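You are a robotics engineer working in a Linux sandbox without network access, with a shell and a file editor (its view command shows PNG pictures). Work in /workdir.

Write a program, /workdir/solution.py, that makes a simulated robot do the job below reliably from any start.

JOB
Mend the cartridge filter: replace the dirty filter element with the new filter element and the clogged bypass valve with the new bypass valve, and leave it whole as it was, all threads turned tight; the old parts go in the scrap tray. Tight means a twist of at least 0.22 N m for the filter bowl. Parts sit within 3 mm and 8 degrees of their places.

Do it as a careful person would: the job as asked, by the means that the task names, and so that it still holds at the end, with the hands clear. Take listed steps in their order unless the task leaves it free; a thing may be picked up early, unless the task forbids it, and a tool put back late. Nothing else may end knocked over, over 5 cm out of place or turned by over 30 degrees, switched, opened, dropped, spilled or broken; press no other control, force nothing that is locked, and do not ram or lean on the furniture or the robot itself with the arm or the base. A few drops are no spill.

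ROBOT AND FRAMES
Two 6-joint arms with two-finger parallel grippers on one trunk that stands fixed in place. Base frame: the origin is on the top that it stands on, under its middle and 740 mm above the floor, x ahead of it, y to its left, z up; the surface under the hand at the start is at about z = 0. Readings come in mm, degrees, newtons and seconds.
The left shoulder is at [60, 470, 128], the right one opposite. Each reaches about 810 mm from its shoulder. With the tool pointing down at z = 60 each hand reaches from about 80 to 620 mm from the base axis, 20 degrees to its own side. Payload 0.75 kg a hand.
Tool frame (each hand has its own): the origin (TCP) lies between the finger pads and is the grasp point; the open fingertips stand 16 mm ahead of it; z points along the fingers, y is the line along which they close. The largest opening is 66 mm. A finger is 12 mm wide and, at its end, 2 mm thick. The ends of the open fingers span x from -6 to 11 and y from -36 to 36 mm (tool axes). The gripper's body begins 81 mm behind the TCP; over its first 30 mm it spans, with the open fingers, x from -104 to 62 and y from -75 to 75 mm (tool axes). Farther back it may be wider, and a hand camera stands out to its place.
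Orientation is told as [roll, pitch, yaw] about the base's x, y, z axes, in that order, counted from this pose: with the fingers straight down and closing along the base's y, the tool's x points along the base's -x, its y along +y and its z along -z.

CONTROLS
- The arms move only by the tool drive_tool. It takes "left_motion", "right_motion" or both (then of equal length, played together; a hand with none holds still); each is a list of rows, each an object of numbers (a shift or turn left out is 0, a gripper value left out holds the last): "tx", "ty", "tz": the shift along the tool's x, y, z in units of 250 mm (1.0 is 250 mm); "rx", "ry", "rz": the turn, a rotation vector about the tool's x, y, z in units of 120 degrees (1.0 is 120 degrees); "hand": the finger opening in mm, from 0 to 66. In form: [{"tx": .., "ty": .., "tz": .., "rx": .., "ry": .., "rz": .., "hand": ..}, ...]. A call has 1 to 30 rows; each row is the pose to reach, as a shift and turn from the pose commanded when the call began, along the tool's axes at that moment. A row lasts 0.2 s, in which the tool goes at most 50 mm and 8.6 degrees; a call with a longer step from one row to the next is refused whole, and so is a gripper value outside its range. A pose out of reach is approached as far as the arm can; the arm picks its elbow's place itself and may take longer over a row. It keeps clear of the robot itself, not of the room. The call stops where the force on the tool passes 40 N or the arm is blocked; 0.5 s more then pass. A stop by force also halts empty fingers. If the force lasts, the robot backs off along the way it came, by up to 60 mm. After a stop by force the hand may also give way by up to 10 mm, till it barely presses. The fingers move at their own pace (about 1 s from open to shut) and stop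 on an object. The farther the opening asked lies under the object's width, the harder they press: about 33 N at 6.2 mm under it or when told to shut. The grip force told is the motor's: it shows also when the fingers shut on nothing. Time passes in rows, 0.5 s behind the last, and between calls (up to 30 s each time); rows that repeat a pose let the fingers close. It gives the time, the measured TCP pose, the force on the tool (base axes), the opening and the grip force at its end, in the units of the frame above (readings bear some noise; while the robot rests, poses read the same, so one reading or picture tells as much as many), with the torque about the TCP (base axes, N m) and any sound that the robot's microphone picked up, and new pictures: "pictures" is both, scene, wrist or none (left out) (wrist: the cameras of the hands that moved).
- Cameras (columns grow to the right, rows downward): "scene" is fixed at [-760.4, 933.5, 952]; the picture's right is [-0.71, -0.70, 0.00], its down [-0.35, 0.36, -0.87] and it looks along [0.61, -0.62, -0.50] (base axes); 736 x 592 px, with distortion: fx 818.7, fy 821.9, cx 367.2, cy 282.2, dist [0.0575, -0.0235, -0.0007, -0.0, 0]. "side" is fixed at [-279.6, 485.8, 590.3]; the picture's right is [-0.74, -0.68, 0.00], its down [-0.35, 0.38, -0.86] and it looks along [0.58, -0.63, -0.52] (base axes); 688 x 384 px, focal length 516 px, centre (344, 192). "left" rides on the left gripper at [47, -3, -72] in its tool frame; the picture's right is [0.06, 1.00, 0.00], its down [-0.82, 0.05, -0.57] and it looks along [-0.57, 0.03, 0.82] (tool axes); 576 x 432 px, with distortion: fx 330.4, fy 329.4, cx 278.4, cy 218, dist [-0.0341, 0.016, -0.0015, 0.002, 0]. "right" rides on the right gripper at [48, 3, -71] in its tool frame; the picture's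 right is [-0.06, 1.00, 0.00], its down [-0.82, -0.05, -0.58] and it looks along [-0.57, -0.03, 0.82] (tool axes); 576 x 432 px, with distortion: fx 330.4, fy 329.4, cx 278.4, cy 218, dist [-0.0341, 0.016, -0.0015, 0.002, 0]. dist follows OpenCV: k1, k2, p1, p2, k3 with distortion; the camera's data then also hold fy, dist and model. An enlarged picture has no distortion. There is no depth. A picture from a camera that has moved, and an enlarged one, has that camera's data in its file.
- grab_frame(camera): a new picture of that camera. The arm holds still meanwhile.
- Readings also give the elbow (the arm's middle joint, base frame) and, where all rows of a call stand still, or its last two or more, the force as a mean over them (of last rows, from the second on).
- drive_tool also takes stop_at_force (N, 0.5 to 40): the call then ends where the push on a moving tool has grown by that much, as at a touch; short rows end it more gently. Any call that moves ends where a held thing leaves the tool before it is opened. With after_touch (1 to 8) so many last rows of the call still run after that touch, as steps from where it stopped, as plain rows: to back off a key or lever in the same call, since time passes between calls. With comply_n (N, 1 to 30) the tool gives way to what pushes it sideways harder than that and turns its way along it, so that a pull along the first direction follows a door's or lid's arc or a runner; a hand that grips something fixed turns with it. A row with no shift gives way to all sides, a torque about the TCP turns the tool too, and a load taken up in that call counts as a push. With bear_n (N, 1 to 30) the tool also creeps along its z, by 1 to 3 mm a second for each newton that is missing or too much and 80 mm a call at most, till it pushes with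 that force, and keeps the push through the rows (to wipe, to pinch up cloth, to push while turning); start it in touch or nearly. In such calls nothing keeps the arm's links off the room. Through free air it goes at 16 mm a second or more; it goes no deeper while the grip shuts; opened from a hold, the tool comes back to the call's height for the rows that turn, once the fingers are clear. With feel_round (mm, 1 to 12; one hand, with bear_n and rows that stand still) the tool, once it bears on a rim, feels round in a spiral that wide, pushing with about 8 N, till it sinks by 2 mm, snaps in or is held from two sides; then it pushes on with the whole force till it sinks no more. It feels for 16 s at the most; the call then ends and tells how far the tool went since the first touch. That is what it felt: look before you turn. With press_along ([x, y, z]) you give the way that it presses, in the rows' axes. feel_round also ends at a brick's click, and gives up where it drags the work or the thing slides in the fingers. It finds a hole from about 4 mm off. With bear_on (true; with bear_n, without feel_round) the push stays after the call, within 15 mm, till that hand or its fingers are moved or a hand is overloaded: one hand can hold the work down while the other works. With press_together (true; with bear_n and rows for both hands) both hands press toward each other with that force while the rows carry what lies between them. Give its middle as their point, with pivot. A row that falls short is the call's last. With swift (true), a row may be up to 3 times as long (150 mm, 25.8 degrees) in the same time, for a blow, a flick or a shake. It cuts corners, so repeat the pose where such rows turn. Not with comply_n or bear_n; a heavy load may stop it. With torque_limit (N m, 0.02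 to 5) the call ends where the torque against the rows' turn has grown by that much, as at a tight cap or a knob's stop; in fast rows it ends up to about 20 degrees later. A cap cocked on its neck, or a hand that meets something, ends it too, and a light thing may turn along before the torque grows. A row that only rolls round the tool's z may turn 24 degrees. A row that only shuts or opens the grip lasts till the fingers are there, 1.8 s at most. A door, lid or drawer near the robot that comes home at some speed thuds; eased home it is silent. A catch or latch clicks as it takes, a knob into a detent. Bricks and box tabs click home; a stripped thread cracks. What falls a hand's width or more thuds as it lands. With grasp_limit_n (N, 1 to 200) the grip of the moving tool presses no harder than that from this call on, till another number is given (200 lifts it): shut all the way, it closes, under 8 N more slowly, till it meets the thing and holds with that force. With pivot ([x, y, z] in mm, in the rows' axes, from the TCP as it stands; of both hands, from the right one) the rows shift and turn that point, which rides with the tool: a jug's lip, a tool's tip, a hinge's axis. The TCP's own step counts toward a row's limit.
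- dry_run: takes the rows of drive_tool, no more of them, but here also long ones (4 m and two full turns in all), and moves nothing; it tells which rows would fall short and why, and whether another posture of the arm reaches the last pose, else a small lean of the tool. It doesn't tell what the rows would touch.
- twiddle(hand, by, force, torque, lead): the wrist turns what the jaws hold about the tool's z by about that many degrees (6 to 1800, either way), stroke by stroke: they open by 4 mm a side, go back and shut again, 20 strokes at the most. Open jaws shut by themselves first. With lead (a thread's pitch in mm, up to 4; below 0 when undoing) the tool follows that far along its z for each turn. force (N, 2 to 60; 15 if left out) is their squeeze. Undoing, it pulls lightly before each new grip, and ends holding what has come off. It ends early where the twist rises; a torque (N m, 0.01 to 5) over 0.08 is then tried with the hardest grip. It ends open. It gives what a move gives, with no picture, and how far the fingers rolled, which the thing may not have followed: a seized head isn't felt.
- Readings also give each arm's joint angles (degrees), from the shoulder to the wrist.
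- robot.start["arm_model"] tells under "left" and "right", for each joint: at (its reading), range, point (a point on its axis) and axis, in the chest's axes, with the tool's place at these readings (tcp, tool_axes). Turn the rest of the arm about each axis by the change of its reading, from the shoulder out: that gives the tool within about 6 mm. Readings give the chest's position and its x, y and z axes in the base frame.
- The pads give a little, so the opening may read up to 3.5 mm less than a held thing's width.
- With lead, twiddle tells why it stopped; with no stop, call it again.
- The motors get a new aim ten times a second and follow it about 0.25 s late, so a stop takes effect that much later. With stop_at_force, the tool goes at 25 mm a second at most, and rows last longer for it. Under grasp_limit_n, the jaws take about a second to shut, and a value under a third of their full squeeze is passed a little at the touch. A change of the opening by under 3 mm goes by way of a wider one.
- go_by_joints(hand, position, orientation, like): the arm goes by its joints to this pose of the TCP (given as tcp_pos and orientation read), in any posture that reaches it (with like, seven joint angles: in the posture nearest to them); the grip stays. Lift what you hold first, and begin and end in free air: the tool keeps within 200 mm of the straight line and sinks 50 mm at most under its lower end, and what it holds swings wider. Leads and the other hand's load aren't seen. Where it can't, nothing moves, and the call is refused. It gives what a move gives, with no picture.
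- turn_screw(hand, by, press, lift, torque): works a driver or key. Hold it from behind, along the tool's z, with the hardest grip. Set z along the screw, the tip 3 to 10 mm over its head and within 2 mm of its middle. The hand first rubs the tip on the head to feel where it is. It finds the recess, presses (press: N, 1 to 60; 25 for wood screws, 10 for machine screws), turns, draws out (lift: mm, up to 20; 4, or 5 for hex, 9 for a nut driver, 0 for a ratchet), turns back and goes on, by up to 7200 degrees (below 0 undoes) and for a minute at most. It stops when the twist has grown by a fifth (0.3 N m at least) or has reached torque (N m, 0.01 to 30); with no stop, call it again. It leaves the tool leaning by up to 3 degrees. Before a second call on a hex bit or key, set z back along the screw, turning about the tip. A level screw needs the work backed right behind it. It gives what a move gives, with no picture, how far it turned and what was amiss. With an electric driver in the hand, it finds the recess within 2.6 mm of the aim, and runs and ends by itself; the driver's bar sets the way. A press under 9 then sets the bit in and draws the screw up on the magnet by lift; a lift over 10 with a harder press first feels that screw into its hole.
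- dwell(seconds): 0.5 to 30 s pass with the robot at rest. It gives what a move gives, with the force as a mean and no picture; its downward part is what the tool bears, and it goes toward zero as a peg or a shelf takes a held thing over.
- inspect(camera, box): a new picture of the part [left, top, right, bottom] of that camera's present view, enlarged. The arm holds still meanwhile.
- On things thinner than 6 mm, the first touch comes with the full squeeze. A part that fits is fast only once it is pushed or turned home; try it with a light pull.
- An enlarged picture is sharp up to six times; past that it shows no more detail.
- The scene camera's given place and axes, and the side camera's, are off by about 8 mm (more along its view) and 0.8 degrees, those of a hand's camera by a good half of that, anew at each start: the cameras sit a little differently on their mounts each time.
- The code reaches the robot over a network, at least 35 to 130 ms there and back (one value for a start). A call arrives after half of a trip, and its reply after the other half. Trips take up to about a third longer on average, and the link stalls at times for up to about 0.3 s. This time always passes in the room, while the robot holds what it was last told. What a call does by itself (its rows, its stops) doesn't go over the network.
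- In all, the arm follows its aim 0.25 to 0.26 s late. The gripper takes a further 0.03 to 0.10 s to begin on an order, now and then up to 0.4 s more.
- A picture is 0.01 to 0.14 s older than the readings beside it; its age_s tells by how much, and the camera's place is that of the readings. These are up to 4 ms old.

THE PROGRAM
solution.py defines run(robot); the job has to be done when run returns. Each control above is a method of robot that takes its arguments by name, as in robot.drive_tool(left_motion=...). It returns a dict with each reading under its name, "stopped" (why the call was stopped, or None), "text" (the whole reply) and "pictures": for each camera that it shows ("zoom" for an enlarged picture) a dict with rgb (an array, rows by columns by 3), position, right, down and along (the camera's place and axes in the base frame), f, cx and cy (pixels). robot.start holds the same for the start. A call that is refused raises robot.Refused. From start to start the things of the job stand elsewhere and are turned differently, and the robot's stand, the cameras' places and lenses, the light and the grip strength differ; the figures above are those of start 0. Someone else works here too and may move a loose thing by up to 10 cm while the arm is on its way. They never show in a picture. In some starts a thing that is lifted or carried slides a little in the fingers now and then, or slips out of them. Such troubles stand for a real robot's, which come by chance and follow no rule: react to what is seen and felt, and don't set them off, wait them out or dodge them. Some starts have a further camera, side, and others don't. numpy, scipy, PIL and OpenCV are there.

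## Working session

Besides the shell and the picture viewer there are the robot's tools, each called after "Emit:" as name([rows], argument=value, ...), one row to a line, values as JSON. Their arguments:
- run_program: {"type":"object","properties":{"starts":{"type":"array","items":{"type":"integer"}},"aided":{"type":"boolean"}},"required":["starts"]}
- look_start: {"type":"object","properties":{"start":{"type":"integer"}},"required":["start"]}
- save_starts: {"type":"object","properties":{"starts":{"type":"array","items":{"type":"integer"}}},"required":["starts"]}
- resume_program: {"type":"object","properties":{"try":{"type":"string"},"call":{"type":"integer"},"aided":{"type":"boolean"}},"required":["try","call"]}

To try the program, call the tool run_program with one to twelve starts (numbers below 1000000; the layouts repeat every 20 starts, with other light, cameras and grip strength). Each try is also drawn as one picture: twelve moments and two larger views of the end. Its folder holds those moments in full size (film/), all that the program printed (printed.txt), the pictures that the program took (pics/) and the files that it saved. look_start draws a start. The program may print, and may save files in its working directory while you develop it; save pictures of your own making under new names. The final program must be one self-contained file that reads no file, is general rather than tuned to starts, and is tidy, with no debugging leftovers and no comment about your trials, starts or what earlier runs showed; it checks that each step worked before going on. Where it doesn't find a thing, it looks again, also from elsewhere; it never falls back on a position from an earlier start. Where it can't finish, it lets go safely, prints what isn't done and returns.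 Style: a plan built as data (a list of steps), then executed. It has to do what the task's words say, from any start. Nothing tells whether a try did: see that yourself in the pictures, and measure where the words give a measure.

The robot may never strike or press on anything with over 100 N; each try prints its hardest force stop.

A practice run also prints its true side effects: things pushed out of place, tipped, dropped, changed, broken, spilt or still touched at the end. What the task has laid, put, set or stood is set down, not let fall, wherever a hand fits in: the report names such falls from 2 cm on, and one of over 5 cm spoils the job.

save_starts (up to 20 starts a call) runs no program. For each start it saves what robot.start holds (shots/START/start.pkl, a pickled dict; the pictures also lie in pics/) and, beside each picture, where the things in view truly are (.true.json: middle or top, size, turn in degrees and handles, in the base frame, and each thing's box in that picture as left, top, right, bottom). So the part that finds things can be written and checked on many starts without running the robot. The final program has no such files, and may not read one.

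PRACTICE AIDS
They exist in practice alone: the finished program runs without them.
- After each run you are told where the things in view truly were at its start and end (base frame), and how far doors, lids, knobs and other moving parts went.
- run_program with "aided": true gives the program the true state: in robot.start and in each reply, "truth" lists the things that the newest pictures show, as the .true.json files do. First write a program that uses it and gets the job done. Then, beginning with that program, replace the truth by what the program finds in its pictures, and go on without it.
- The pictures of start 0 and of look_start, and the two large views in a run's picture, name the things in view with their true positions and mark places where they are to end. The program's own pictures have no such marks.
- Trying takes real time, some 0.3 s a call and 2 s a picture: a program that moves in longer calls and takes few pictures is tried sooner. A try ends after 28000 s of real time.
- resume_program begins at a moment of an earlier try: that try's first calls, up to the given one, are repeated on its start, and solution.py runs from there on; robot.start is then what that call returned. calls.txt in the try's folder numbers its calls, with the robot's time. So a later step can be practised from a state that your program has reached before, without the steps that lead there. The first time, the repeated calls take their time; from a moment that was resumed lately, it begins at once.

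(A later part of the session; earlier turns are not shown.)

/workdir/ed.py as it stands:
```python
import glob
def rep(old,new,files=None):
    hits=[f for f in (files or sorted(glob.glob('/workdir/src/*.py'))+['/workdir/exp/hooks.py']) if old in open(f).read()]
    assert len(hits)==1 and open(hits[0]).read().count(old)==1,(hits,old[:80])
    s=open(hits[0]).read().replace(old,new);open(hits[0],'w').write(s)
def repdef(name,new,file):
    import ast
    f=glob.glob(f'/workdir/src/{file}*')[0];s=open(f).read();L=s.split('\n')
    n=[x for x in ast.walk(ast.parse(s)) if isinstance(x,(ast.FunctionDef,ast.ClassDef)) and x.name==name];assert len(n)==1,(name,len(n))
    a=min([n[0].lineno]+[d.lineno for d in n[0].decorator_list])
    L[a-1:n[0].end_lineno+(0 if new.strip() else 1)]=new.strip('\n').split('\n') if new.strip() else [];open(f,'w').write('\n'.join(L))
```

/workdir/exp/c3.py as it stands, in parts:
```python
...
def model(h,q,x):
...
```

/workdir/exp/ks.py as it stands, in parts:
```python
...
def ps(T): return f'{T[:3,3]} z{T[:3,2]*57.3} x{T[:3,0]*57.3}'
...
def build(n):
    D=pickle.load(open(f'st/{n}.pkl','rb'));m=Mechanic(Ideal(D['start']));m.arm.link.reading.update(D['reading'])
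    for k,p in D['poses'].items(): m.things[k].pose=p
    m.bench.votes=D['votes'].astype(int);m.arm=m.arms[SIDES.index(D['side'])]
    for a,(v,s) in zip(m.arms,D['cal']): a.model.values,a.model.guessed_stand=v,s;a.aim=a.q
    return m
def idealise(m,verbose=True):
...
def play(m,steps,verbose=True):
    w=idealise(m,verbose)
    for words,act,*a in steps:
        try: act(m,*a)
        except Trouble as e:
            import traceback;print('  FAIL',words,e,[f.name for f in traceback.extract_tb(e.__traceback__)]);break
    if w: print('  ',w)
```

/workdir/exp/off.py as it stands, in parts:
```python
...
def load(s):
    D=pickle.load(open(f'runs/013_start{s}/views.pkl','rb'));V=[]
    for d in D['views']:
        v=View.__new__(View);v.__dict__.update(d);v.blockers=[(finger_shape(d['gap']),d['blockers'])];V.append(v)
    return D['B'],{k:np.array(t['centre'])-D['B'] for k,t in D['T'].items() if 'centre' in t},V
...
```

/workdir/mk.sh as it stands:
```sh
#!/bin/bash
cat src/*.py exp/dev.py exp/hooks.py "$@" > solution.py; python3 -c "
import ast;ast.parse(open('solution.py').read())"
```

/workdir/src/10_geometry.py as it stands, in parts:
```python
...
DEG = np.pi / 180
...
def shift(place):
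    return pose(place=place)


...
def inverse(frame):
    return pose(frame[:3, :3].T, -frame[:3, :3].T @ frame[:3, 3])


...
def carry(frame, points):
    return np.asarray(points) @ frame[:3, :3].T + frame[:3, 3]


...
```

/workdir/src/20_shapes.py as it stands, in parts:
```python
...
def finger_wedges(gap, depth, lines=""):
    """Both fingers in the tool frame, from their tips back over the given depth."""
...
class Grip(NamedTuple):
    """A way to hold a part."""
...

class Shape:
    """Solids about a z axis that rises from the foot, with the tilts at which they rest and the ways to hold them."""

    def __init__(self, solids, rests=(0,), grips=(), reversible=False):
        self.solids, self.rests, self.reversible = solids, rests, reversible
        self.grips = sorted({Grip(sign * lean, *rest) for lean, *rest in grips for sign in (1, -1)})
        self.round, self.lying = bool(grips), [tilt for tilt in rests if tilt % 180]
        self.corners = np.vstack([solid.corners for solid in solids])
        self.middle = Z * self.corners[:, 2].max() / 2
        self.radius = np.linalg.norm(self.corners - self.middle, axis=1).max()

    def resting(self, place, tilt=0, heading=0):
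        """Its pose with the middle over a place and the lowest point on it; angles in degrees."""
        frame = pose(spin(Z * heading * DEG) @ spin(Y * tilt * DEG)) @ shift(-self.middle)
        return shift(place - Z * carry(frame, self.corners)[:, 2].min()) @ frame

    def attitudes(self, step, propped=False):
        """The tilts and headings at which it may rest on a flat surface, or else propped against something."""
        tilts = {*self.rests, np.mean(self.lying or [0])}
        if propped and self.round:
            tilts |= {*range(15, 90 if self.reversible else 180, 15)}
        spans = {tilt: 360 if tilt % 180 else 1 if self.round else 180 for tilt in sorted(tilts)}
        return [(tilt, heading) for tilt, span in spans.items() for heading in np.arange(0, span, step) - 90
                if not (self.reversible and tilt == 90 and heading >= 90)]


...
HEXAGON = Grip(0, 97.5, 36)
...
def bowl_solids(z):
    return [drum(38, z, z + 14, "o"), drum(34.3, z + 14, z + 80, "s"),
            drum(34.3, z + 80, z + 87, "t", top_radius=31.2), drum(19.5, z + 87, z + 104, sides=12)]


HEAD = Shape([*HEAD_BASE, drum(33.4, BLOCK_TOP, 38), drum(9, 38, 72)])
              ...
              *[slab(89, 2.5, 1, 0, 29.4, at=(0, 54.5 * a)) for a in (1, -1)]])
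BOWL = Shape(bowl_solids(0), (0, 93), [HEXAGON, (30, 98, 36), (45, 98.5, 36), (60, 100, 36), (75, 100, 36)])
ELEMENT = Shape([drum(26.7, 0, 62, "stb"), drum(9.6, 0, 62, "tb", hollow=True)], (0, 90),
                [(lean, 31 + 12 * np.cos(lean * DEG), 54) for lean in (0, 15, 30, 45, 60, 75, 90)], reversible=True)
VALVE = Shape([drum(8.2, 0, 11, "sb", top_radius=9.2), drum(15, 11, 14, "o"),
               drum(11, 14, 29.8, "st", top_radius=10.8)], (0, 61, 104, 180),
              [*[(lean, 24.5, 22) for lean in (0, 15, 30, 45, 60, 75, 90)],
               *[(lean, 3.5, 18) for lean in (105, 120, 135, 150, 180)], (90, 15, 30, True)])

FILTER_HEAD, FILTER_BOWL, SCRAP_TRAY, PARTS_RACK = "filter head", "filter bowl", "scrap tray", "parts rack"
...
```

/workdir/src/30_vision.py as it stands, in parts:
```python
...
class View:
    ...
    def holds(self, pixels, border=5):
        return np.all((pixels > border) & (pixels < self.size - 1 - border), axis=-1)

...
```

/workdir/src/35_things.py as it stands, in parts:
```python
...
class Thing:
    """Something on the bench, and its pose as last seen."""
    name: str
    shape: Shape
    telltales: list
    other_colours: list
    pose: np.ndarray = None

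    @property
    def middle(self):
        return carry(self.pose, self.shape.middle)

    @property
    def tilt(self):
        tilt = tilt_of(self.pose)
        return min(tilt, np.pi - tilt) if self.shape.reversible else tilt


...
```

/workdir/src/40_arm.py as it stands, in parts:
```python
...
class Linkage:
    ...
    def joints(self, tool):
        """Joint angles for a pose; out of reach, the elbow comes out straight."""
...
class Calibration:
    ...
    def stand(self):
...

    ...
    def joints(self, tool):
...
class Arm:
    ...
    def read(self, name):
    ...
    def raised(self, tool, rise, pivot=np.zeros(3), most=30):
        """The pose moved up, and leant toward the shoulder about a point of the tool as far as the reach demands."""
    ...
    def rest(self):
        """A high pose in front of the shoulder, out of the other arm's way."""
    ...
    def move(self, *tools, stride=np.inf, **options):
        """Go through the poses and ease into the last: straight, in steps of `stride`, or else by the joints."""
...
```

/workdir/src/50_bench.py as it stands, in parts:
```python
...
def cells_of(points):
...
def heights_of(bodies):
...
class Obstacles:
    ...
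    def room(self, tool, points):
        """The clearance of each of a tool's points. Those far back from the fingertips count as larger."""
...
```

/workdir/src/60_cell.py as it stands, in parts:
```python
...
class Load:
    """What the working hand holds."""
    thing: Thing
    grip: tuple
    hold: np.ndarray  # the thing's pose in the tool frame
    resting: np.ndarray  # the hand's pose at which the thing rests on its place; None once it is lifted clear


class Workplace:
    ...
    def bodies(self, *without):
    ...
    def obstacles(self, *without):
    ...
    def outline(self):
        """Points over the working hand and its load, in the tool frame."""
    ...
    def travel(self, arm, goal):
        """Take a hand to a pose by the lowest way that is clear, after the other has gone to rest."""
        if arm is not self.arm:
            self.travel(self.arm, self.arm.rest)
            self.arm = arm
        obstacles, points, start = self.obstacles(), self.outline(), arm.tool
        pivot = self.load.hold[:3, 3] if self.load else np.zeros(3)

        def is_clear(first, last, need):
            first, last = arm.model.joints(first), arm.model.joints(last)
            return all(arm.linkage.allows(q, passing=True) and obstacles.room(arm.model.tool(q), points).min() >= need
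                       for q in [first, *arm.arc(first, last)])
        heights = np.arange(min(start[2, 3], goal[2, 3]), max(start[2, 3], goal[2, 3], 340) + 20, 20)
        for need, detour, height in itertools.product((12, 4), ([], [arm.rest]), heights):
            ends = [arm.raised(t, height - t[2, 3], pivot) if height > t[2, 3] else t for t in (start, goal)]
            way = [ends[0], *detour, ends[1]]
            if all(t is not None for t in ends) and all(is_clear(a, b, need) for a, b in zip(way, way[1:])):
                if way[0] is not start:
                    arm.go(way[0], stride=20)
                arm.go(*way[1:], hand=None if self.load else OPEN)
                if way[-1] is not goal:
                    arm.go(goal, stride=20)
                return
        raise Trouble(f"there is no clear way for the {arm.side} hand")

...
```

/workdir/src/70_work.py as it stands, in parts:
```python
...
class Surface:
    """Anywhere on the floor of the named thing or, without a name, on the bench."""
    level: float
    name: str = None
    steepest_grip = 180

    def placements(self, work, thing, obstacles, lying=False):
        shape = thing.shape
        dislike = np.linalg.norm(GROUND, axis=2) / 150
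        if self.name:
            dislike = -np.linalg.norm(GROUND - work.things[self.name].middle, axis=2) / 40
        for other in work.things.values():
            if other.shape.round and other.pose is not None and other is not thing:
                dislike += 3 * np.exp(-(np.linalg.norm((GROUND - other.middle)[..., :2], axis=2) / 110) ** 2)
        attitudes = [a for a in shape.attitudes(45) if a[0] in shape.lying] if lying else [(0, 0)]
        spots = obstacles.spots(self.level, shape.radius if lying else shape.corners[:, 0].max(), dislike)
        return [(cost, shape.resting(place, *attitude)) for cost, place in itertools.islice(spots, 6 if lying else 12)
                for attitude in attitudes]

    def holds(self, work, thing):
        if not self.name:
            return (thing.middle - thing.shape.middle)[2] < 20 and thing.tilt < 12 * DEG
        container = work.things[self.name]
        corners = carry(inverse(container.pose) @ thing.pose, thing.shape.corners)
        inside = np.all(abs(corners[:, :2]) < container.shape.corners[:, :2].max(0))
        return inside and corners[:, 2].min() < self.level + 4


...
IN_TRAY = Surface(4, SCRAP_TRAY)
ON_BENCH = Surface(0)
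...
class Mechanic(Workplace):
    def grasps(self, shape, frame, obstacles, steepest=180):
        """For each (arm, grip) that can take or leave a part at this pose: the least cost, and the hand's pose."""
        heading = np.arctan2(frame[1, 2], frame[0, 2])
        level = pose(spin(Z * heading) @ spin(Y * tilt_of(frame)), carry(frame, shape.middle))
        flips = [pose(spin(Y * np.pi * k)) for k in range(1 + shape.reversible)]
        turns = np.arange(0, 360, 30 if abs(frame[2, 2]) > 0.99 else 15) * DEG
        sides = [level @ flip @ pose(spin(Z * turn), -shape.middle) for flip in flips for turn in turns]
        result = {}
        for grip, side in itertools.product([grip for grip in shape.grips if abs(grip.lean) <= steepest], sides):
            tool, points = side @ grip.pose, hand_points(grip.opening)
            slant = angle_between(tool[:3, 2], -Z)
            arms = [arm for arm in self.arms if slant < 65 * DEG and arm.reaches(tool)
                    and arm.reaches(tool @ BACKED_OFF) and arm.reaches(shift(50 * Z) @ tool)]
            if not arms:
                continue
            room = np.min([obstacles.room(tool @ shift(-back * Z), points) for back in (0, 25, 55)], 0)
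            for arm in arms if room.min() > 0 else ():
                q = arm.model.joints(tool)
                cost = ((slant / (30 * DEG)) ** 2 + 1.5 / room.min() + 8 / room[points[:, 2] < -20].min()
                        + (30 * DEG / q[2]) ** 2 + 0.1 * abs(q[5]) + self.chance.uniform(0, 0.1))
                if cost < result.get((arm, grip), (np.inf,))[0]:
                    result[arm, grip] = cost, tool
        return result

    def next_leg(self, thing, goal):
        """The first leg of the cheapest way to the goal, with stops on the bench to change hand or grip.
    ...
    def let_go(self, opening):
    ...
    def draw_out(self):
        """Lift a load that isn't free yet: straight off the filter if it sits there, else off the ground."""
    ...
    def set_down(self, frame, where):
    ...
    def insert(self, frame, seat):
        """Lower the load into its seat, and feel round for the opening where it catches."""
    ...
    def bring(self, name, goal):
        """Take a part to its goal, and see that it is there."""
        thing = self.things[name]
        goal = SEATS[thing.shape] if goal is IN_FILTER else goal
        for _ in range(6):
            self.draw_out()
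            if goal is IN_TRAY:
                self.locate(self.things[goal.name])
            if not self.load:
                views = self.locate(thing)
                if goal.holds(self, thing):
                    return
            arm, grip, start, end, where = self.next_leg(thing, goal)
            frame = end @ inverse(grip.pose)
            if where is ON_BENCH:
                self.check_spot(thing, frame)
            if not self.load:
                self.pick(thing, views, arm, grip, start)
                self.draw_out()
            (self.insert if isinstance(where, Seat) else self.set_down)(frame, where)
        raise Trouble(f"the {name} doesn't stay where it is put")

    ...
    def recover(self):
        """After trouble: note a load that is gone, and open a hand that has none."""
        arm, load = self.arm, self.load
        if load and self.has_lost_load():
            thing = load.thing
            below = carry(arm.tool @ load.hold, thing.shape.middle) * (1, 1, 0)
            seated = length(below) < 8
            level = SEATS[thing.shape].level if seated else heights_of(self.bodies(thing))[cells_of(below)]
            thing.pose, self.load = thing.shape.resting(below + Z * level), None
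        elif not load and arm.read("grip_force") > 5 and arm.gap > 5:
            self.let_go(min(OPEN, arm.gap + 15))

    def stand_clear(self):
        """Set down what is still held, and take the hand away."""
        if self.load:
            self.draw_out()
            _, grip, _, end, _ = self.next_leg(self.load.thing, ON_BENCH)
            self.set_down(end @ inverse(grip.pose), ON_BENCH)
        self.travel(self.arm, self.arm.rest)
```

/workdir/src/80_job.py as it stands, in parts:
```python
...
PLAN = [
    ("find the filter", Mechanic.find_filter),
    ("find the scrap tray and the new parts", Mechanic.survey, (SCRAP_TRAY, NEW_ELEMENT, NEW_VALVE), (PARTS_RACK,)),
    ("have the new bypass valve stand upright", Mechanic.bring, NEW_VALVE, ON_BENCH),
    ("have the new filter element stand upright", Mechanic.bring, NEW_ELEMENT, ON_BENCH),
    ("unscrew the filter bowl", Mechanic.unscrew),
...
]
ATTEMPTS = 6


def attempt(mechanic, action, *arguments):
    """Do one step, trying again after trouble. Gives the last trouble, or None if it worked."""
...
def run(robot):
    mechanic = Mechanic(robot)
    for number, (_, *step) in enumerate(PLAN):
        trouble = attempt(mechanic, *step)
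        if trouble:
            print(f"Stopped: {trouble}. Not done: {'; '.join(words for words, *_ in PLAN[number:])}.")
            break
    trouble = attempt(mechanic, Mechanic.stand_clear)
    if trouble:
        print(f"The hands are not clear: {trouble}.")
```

```bash
cd /workdir && export OMP_NUM_THREADS=1 && python3 - <<'E'
import pickle,numpy as np
def tr(d,name,side,a,b):
    L=pickle.load(open(d+'/log.pkl','rb'))
    for i in range(a,b):
        n,k,r=L[i];t=[t for t in r.get('truth',[]) if t['name']==name]
        print(i,n[:5],len(k.get(side+'_motion',[])),r.get(side+'_tcp_pos'),r.get(side+'_finger_gap'),r.get(side+'_wrist_force'),(t[0]['centre'],t[0]['tilt']) if t else '')
tr('runs/030_start5019','new bypass valve','right',342,355)
tr('runs/030_start5019','new bypass valve','left',370,378)
tr('runs/030_start5023','new bypass valve','left',301,308)
E
grep -A1 missed runs/030_start5019/dbg.txt | grep let_go
```

```text
342 drive 5 [433.6, 37.8, 62.7] 28.0 [-4.9, -7.8, 0.8] ([458.0, 39.0, 15.0], 180)
343 drive 4 [434.9, 38.4, 63.5] 28.0 [-4.2, -5.3, 0.0] ([458.0, 39.0, 15.0], 180)
344 drive 10 [449.4, 49.2, 40.2] 28.2 [-5.4, -7.2, 2.5] ([458.0, 42.0, 16.0], 172)
345 drive 4 [447.4, 50.2, 39.1] 28.2 [1.5, 2.4, 3.4] ([456.0, 43.0, 17.0], 167)
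346 drive 4 [446.1, 49.8, 37.8] 28.2 [-2.1, -0.6, 2.9] ([455.0, 43.0, 18.0], 157)
347 drive 4 [446.3, 49.7, 37.5] 28.2 [-5.9, -6.5, 4.8] ([455.0, 42.0, 18.0], 156)
348 drive 4 [446.1, 50.7, 36.5] 28.2 [-0.6, 3.6, 3.8] ([455.0, 43.0, 18.0], 153)
349 drive 4 [446.1, 50.4, 36.0] 28.2 [-1.1, 3.1, 3.9] ([455.0, 42.0, 18.0], 151)
350 drive 4 [454.9, 41.2, 35.5] 29.1 [-0.1, -1.3, 0.9] ([460.0, 31.0, 16.0], 171)
351 drive 1 [454.9, 41.1, 35.5] 29.0 [-3.7, -2.9, 0.9] ([460.0, 31.0, 16.0], 171)
352 drive 1 [455.9, 40.5, 35.4] 28.5 [-1.1, -0.8, 0.5] ([461.0, 30.0, 16.0], 171)
353 drive 1 [455.9, 40.4, 35.4] 28.5 [-2.5, -3.1, 1.1] ([461.0, 30.0, 16.0], 171)
354 drive 1 [456.9, 39.1, 35.5] 38.4 [-2.3, -4.2, -0.1] ([462.0, 31.0, 15.0], 180)
370 drive 4 [456.6, 19.0, 37.3] 27.8 [-5.0, 4.5, 4.8] ([462.0, 27.0, 17.0], 169)
371 drive 4 [455.5, 19.0, 36.5] 28.0 [-2.6, 1.3, 5.3] ([461.0, 27.0, 17.0], 165)
372 drive 4 [455.8, 19.3, 36.6] 28.0 [-4.1, 2.5, 4.8] ([461.0, 27.0, 17.0], 165)
373 drive 4 [456.3, 18.7, 36.7] 28.0 [-1.5, -1.6, 7.0] ([462.0, 27.0, 17.0], 164)
374 drive 1 [456.9, 19.3, 36.7] 27.8 [0.2, -1.6, 0.6] ([461.0, 28.0, 18.0], 160)
375 drive 1 [456.9, 19.5, 36.5] 24.5 [-0.4, -0.3, 3.7] ([461.0, 28.0, 18.0], 160)
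376 drive 1 [456.9, 19.5, 36.4] 24.5 [2.1, -3.6, 3.7] ([461.0, 28.0, 18.0], 160)
377 drive 1 [460.7, 23.8, 35.4] 34.6 [0.5, -1.7, 1.2] ([461.0, 31.0, 18.0], 155)
301 drive 4 [310.8, 108.6, 107.2] 34.0 [0.0, 0.9, 1.4] ([313.0, 93.0, 99.0], 90)
302 drive 4 [310.0, 108.7, 104.8] 34.0 [-1.0, 1.3, 0.6] ([313.0, 93.0, 99.0], 90)
303 drive 4 [309.5, 108.1, 105.8] 34.0 [0.3, -0.8, -3.2] ([313.0, 93.0, 99.0], 90)
304 drive 1 [309.5, 107.7, 106.3] 34.0 [-0.2, 0.6, -0.8] ([313.0, 93.0, 99.0], 90)
305 drive 1 [309.4, 108.0, 106.7] 28.3 [-1.0, 1.2, -0.2] ([313.0, 93.0, 99.0], 90)
306 drive 1 [309.6, 108.2, 106.6] 28.3 [-0.1, -1.3, 0.9] ([313.0, 93.0, 99.0], 90)
307 drive 1 [309.6, 108.2, 106.7] 38.3 [0.4, -2.0, -0.8] ([313.0, 93.0, 99.0], 90)
[352]   let_go [147.4  -6.9  33.9] z[24.  15.2] [-1.1 -0.8  0.5] Mz 0.06 28.5
[375]   let_go [143.8  -8.   36. ] z[ 26.2 -11.8] [-0.4 -0.3  3.7] Mz 0.05 24.5
[400]   let_go [140.3   4.   34.3] z[26.9 -9.5] [-0.7 -0.3 -0.5] Mz -0.08 25.0
[426]   let_go [144.2   8.1  33.9] z[22.7 17.2] [2.7 5.  0.6] Mz -0.04 28.2
```

```bash
cd /workdir && export OMP_NUM_THREADS=1 && python3 - <<'E'
import sys;sys.path.insert(0,'/workdir')
from ed import *
rep('''        self.solids, self.rests, self.reversible = solids, rests, reversible
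        self.grips = sorted({Grip(sign * lean, *rest) for lean, *rest in grips for sign in (1, -1)})
''','''        self.solids, self.rests, self.grips, self.reversible = solids, rests, grips, reversible
''')
rep('''class Shape:
''','''def overhang(lean):
    """How far the end of a finger that leans by so many degrees reaches past the pinch, toward a part's foot."""
    return -carry(Grip(lean, 0, 0).pose, finger_wedges(0, 16)[0].corners)[:, 2].min()


class Shape:
''')
rep('''BOWL = Shape(bowl_solids(0), (0, 93), [HEXAGON, (30, 98, 36), (45, 98.5, 36), (60, 100, 36), (75, 100, 36)])
''','''BOWL = Shape(bowl_solids(0), (0, 93),
             [HEXAGON, *[Grip(sign * lean, 97 + lean / 25, 36) for lean in (30, 45, 60, 75) for sign in (1, -1)]])
''')
rep('''                [(lean, 31 + 12 * np.cos(lean * DEG), 54) for lean in (0, 15, 30, 45, 60, 75, 90)], reversible=True)''',
'''                [Grip(lean, 31 + 12 * np.cos(lean * DEG), 54) for lean in range(-90, 91, 15)], reversible=True)''')
rep('''              [*[(lean, 24.5, 22) for lean in (0, 15, 30, 45, 60, 75, 90)],
               *[(lean, 3.5, 18) for lean in (105, 120, 135, 150, 180)], (90, 15, 30, True)])''',
'''              [*[Grip(lean, max(24.5, 16 + overhang(lean)), 22) for lean in range(-90, 91, 15)],
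               *[Grip(lean, 9 - overhang(lean - 180), 18) for lean in range(105, 256, 15)],
               *[Grip(lean, 15, 30, endwise=True) for lean in (-90, 90)]])''')
rep('''    steepest_grip = 180
''','''    steepest_grip = np.inf
''')
rep('''obstacles, steepest=180):''','''obstacles, steepest=np.inf):''')
rep('''    grip: tuple
''','''    grip: Grip
''')
E
cat > exp/y4.py <<'E'
exec(open('exp/ks.py').read())
print([(g.lean,round(float(g.height),1)) for g in VALVE.grips])
m=build('5017');m.things[FILTER_HEAD].shape=HEAD;b=m.things[FILTER_BOWL];a=m.arm
print({n:t.middle for n,t in m.things.items() if t.pose is not None})
g=[g for g in BOWL.grips if g.lean==75][0]
m.load=Load(b,g,inverse(g.pose),None)
print(ps(a.tool),a.q/DEG,a.model.stand[:3,3])
ob=m.obstacles();P=m.outline()
for h in range(0,300,40):
    t=a.raised(a.tool,h,m.load.hold[:3,3])
    if t is None: print(h,None);continue
    r=ob.room(t,P);print(h,r.min(),P[r.argmin()],carry(t,P[r.argmin()]),a.model.joints(t)/DEG)
E
python3 exp/y4.py
```

```text
[(-90, 26.8), (-75, 24.8), (-60, 25.7), (-45, 25.9), (-30, 25.5), (-15, 24.5), (0, 24.5), (15, 24.5), (30, 24.5), (45, 24.5), (60, 24.5), (75, 24.5), (90, 24.5), (105, 0.2), (120, -0.7), (135, -0.9), (150, -0.5), (165, 0.6), (180, 2.3), (195, 1.8), (210, 1.8), (225, 2.4), (240, 3.3), (255, 3.9), (-90, 15.0), (90, 15.0)]
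{'filter head': array([ 0.,  0., 36.]), 'filter bowl': array([-169.,  -37.,   37.]), 'scrap tray': array([ 12., 145.,  15.]), 'parts rack': array([ -10., -135.,   15.]), 'dirty filter element': array([-27., 140.,  35.]), 'clogged bypass valve': array([ 62., 153.,  19.]), 'new filter element': array([-0.,  1., 57.]), 'new bypass valve': array([ 1.,  0., 92.])}
[-211.  -66.   68.] z[  7.  21. -53.] x[-49. -25. -17.] [ 87.  15. 111. -11.  33.  63.] [-317.   11.   -1.]
0 1.0 [ 22.  75. -81.] [-278.  -44.  156.] [ 87.  15. 111. -11.  33.  63.]
40 1.0 [ 22.  75. -81.] [-278.  -44.  196.] [ 87.  10. 107.  -9.  41.  60.]
80 1.0 [ 22.  75. -81.] [-278.  -44.  236.] [ 87.   7. 102.  -8.  49.  58.]
120 1.0 [ 22.  75. -81.] [-278.  -44.  276.] [87.  5. 97. -7. 56. 57.]
160 1.0 [ 22.  75. -81.] [-278.  -44.  316.] [87.  4. 90. -6. 64. 56.]
200 1.0 [ 22.  75. -81.] [-278.  -44.  356.] [87.  4. 83. -6. 72. 55.]
240 1.0 [ 22.  75. -81.] [-278.  -44.  396.] [87.  5. 74. -6. 79. 54.]
280 1.0 [ 22.  75. -81.] [-278.  -44.  436.] [87.  7. 64. -6. 87. 53.]
```

```bash
cd /workdir && export OMP_NUM_THREADS=1 && python3 - <<'E'
import sys;sys.path.insert(0,'/workdir')
from ed import *
rep('''        """Take a hand to a pose by the lowest way that is clear, after the other has gone to rest."""
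''','''        """Take a hand to a pose, after the other has gone to rest: by the lowest roomy way, else by a high one."""
''')
rep('''        for need, detour, height in itertools.product((12, 4), ([], [arm.rest]), heights):
''','''        detours = [], [arm.rest]
        for need, detour, height in (*itertools.product((12, 4), detours, heights),
                                     *itertools.product((0.5,), detours, heights[::-1])):
''')
rep('''    other_colours: list
    pose: np.ndarray = None
''','''    other_colours: list
    pose: np.ndarray = None
    has_fallen: bool = False
''')
rep('''        """Take a part to its goal, and see that it is there."""
''','''        """Take a part to its goal, and see that it is there. One that has fallen into the tray is set down anew."""
''')
rep('''                if goal.holds(self, thing):
                    return
''','''                if goal.holds(self, thing) and not (thing.has_fallen and goal is IN_TRAY):
                    return
                thing.has_fallen = False
''')
rep('''            thing.pose, self.load = thing.shape.resting(below + Z * level), None
''','''            thing.pose, thing.has_fallen, self.load = thing.shape.resting(below + Z * level), True, None
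''')
rep('''    def stand_clear(self):
        """Set down what is still held, and take the hand away."""
        if self.load:
            self.draw_out()
            _, grip, _, end, _ = self.next_leg(self.load.thing, ON_BENCH)
            self.set_down(end @ inverse(grip.pose), ON_BENCH)
        self.travel(self.arm, self.arm.rest)
''','''    def set_load_aside(self):
        if self.load:
            self.draw_out()
            _, grip, _, end, _ = self.next_leg(self.load.thing, ON_BENCH)
            self.set_down(end @ inverse(grip.pose), ON_BENCH)

    def stand_clear(self):
        """Take the hand away. A load for which there was no place is first lowered onto what is under it."""
        arm = self.arm
        if self.load:
            points = carry(arm.tool, self.outline())
            room = np.min(points[:, 2] - heights_of(self.bodies(self.load.thing))[cells_of(points)])
            arm.move(shift(-(room + 3) * Z) @ arm.tool, stride=3, touching=True, stop_at_force=15)
            self.let_go(self.load.grip.opening)
        self.travel(arm, arm.rest)
''')
rep('''ATTEMPTS = 6
''','''ENDING = [
    ("set down what is still held", Mechanic.set_load_aside),
    ("take the hands clear", Mechanic.stand_clear),
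]
ATTEMPTS = 6
''')
rep('''    trouble = attempt(mechanic, Mechanic.stand_clear)
    if trouble:
        print(f"The hands are not clear: {trouble}.")''','''    for words, *step in ENDING:
        trouble = attempt(mechanic, *step)
        if trouble:
            print(f"Could not {words}: {trouble}.")''')
E
cat exp/hooks.py; cat >> exp/y4.py <<'E'
m.w=34
play(m,PLAN[10:11]+ENDING)
m=build('5017');m.things[FILTER_HEAD].shape=HEAD;b=m.things[FILTER_BOWL];m.load=Load(b,g,inverse(g.pose),None);m.w=34
lg=m.let_go;m.let_go=lambda o:(print('let go',ps(m.arm.tool)),lg(o))
play(m,ENDING[1:]);print(ps(m.arm.tool))
m=build('5019');m.things[FILTER_HEAD].shape=HEAD;m.w=20
idealise(m);m.let_go(40)
play(m,PLAN[9:11]+ENDING)
E
python3 exp/y4.py | tail -n +12
```

```text
# ---- dev hooks ----
_M=[None]
def _true(m,name):
    if 'truth' not in m.arm.link.robot.start: return None
    if not hasattr(m,'_B'): m._B=next(np.array(t['centre'])*[1,1,0] for t in m.arm.link.robot.start['truth'] if t['name']=='filter bowl')
    for t in m.arm.link.reading.get('truth',[]):
        if t['name']==name and 'centre' in t: return np.array(t['centre'])-m._B,t['tilt']
def _cmp(m,th,f=None):
    f=th.pose if f is None else f
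    if f is None: return 'None'
    c=carry(f,th.shape.middle);t=_true(m,th.name)
    return f'{c} tilt {tilt_of(f)/DEG:.0f}'+(f' ERR {c-t[0]} truetilt {t[1]}' if t else '')
def _wrap(cls,name,before=None,after=None):
    g=isinstance(cls,dict);f=cls[name] if g else getattr(cls,name)
    def w(*a,**k):
        if before: before(*a,**k)
        r=f(*a,**k)
        if after: after(r,*a,**k)
        return r
    cls.__setitem__(name,w) if g else setattr(cls,name,w)
_ti=Trouble.__init__
def _tr(s,*a): _ti(s,*a);dbg('TROUBLE',str(a[0])[:110],[f.name for f in traceback.extract_stack()[-8:-1] if f.name!='w'])
Trouble.__init__=_tr
_sc=[]
_wrap(globals(),'refine',None,lambda r,*a:_sc.append(round(float(r[0]),2)))
_lk=[]
_wrap(globals(),'likeness',None,lambda r,*a:_lk.append(r))
def _ex(r,m,th,*a,**k): dbg('examine',th.name,m.arm.side,bool(r),_sc[:1],'best',max(_sc,default=0),_cmp(m,th))
_wrap(Workplace,'examine',lambda *a,**k:_sc.clear(),_ex)
_wrap(Workplace,'search',None,lambda r,m,th,*a:dbg('  search',th.name,[f'{s:.2f} {carry(f,th.shape.middle).round()} {tilt_of(f)/DEG:.0f}' for s,f in r[:2]]))
_wrap(Mechanic,'next_leg',None,lambda r,m,th,g:dbg('leg',th.name,r[0].side,r[1][0],r[2] is not None and ps(r[2]),'->',ps(r[3]),type(r[4]).__name__,r[4].level))
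_wrap(Mechanic,'pinch',None,lambda r,m,th,g:dbg('  pinch',ps(m.arm.tool),m.arm.gap,'seen',_lk[-1],m.arm.read('wrist_force')))
def _h0(m): m._h=m.load.hold
_wrap(Mechanic,'check_hold',_h0,lambda r,m:dbg('  hold',offset(m._h,m.load.hold)/[1,1,1,DEG,DEG,DEG],_cmp(m,m.load.thing,m.arm.tool@m.load.hold),'was',_cmp(m,m.load.thing,m.arm.tool@m._h).split('ERR')[-1]))
_wrap(Mechanic,'let_go',lambda m,o:dbg('  let_go',ps(m.arm.tool),m.arm.read('wrist_force'),'Mz',float(m.arm.read('moment')[2]),m.arm.gap))
_wrap(Mechanic,'stroke',None,lambda r,m,*a,**k:dbg('  stroke',float(r[0]),bool(r[1]),float(m.arm.read('moment')[2]),m.arm.read('wrist_force'),ps(m.arm.tool)))
_T0=_time.time()
def _at(m,act,*a): _M[0]=m;dbg('STEP',act.__name__,a[:1],'t',m.arm.link.reading['time'],'real',round(_time.time()-_T0))
_wrap(globals(),'attempt',_at)
_run=run
def run(robot):
    try: _run(Rec(robot))
    except Exception: dbg(traceback.format_exc()[-1500:]);print('CRASH')
    finally:
        if not globals().get('REPLAY'):
            dump();m=_M[0];cv2.imwrite('map.png',np.sqrt(m.obstacles().heights.clip(0,250)*260).astype(np.uint8)[::-1,::-1])
   filter bowl right 75 slant - 18 to [-241.  -89.   39.] tilt 93 5s
   filter bowl right 60 slant 33 60 to [-180.  -96.    0.] tilt 0 2s
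   filter bowl right 0 slant 0 0 to [ 0.  0. 34.] tilt 0 0s
let go [-211.  -66.   40.] z[  7.  21. -53.] x[-49. -25. -17.]
[ -52. -431.  296.] z[ -0.  -1. -57.] x[-57.  -0.   0.]
   new bypass valve right 150 slant 30 46 to [-156. -182.   18.] tilt 104 23s
   new bypass valve right 90 slant 14 29 to [-147. -187.    8.] tilt 61 21s
   new bypass valve right -30 slant 31 30 to [-0.  0. 77.] tilt 0 0s
   filter bowl left 0 slant 0 0 to [ 0.  0. 34.] tilt 0 0s
```

```bash
cd /workdir && ./mk.sh exp/drop.py
```

```text
(no output)
```

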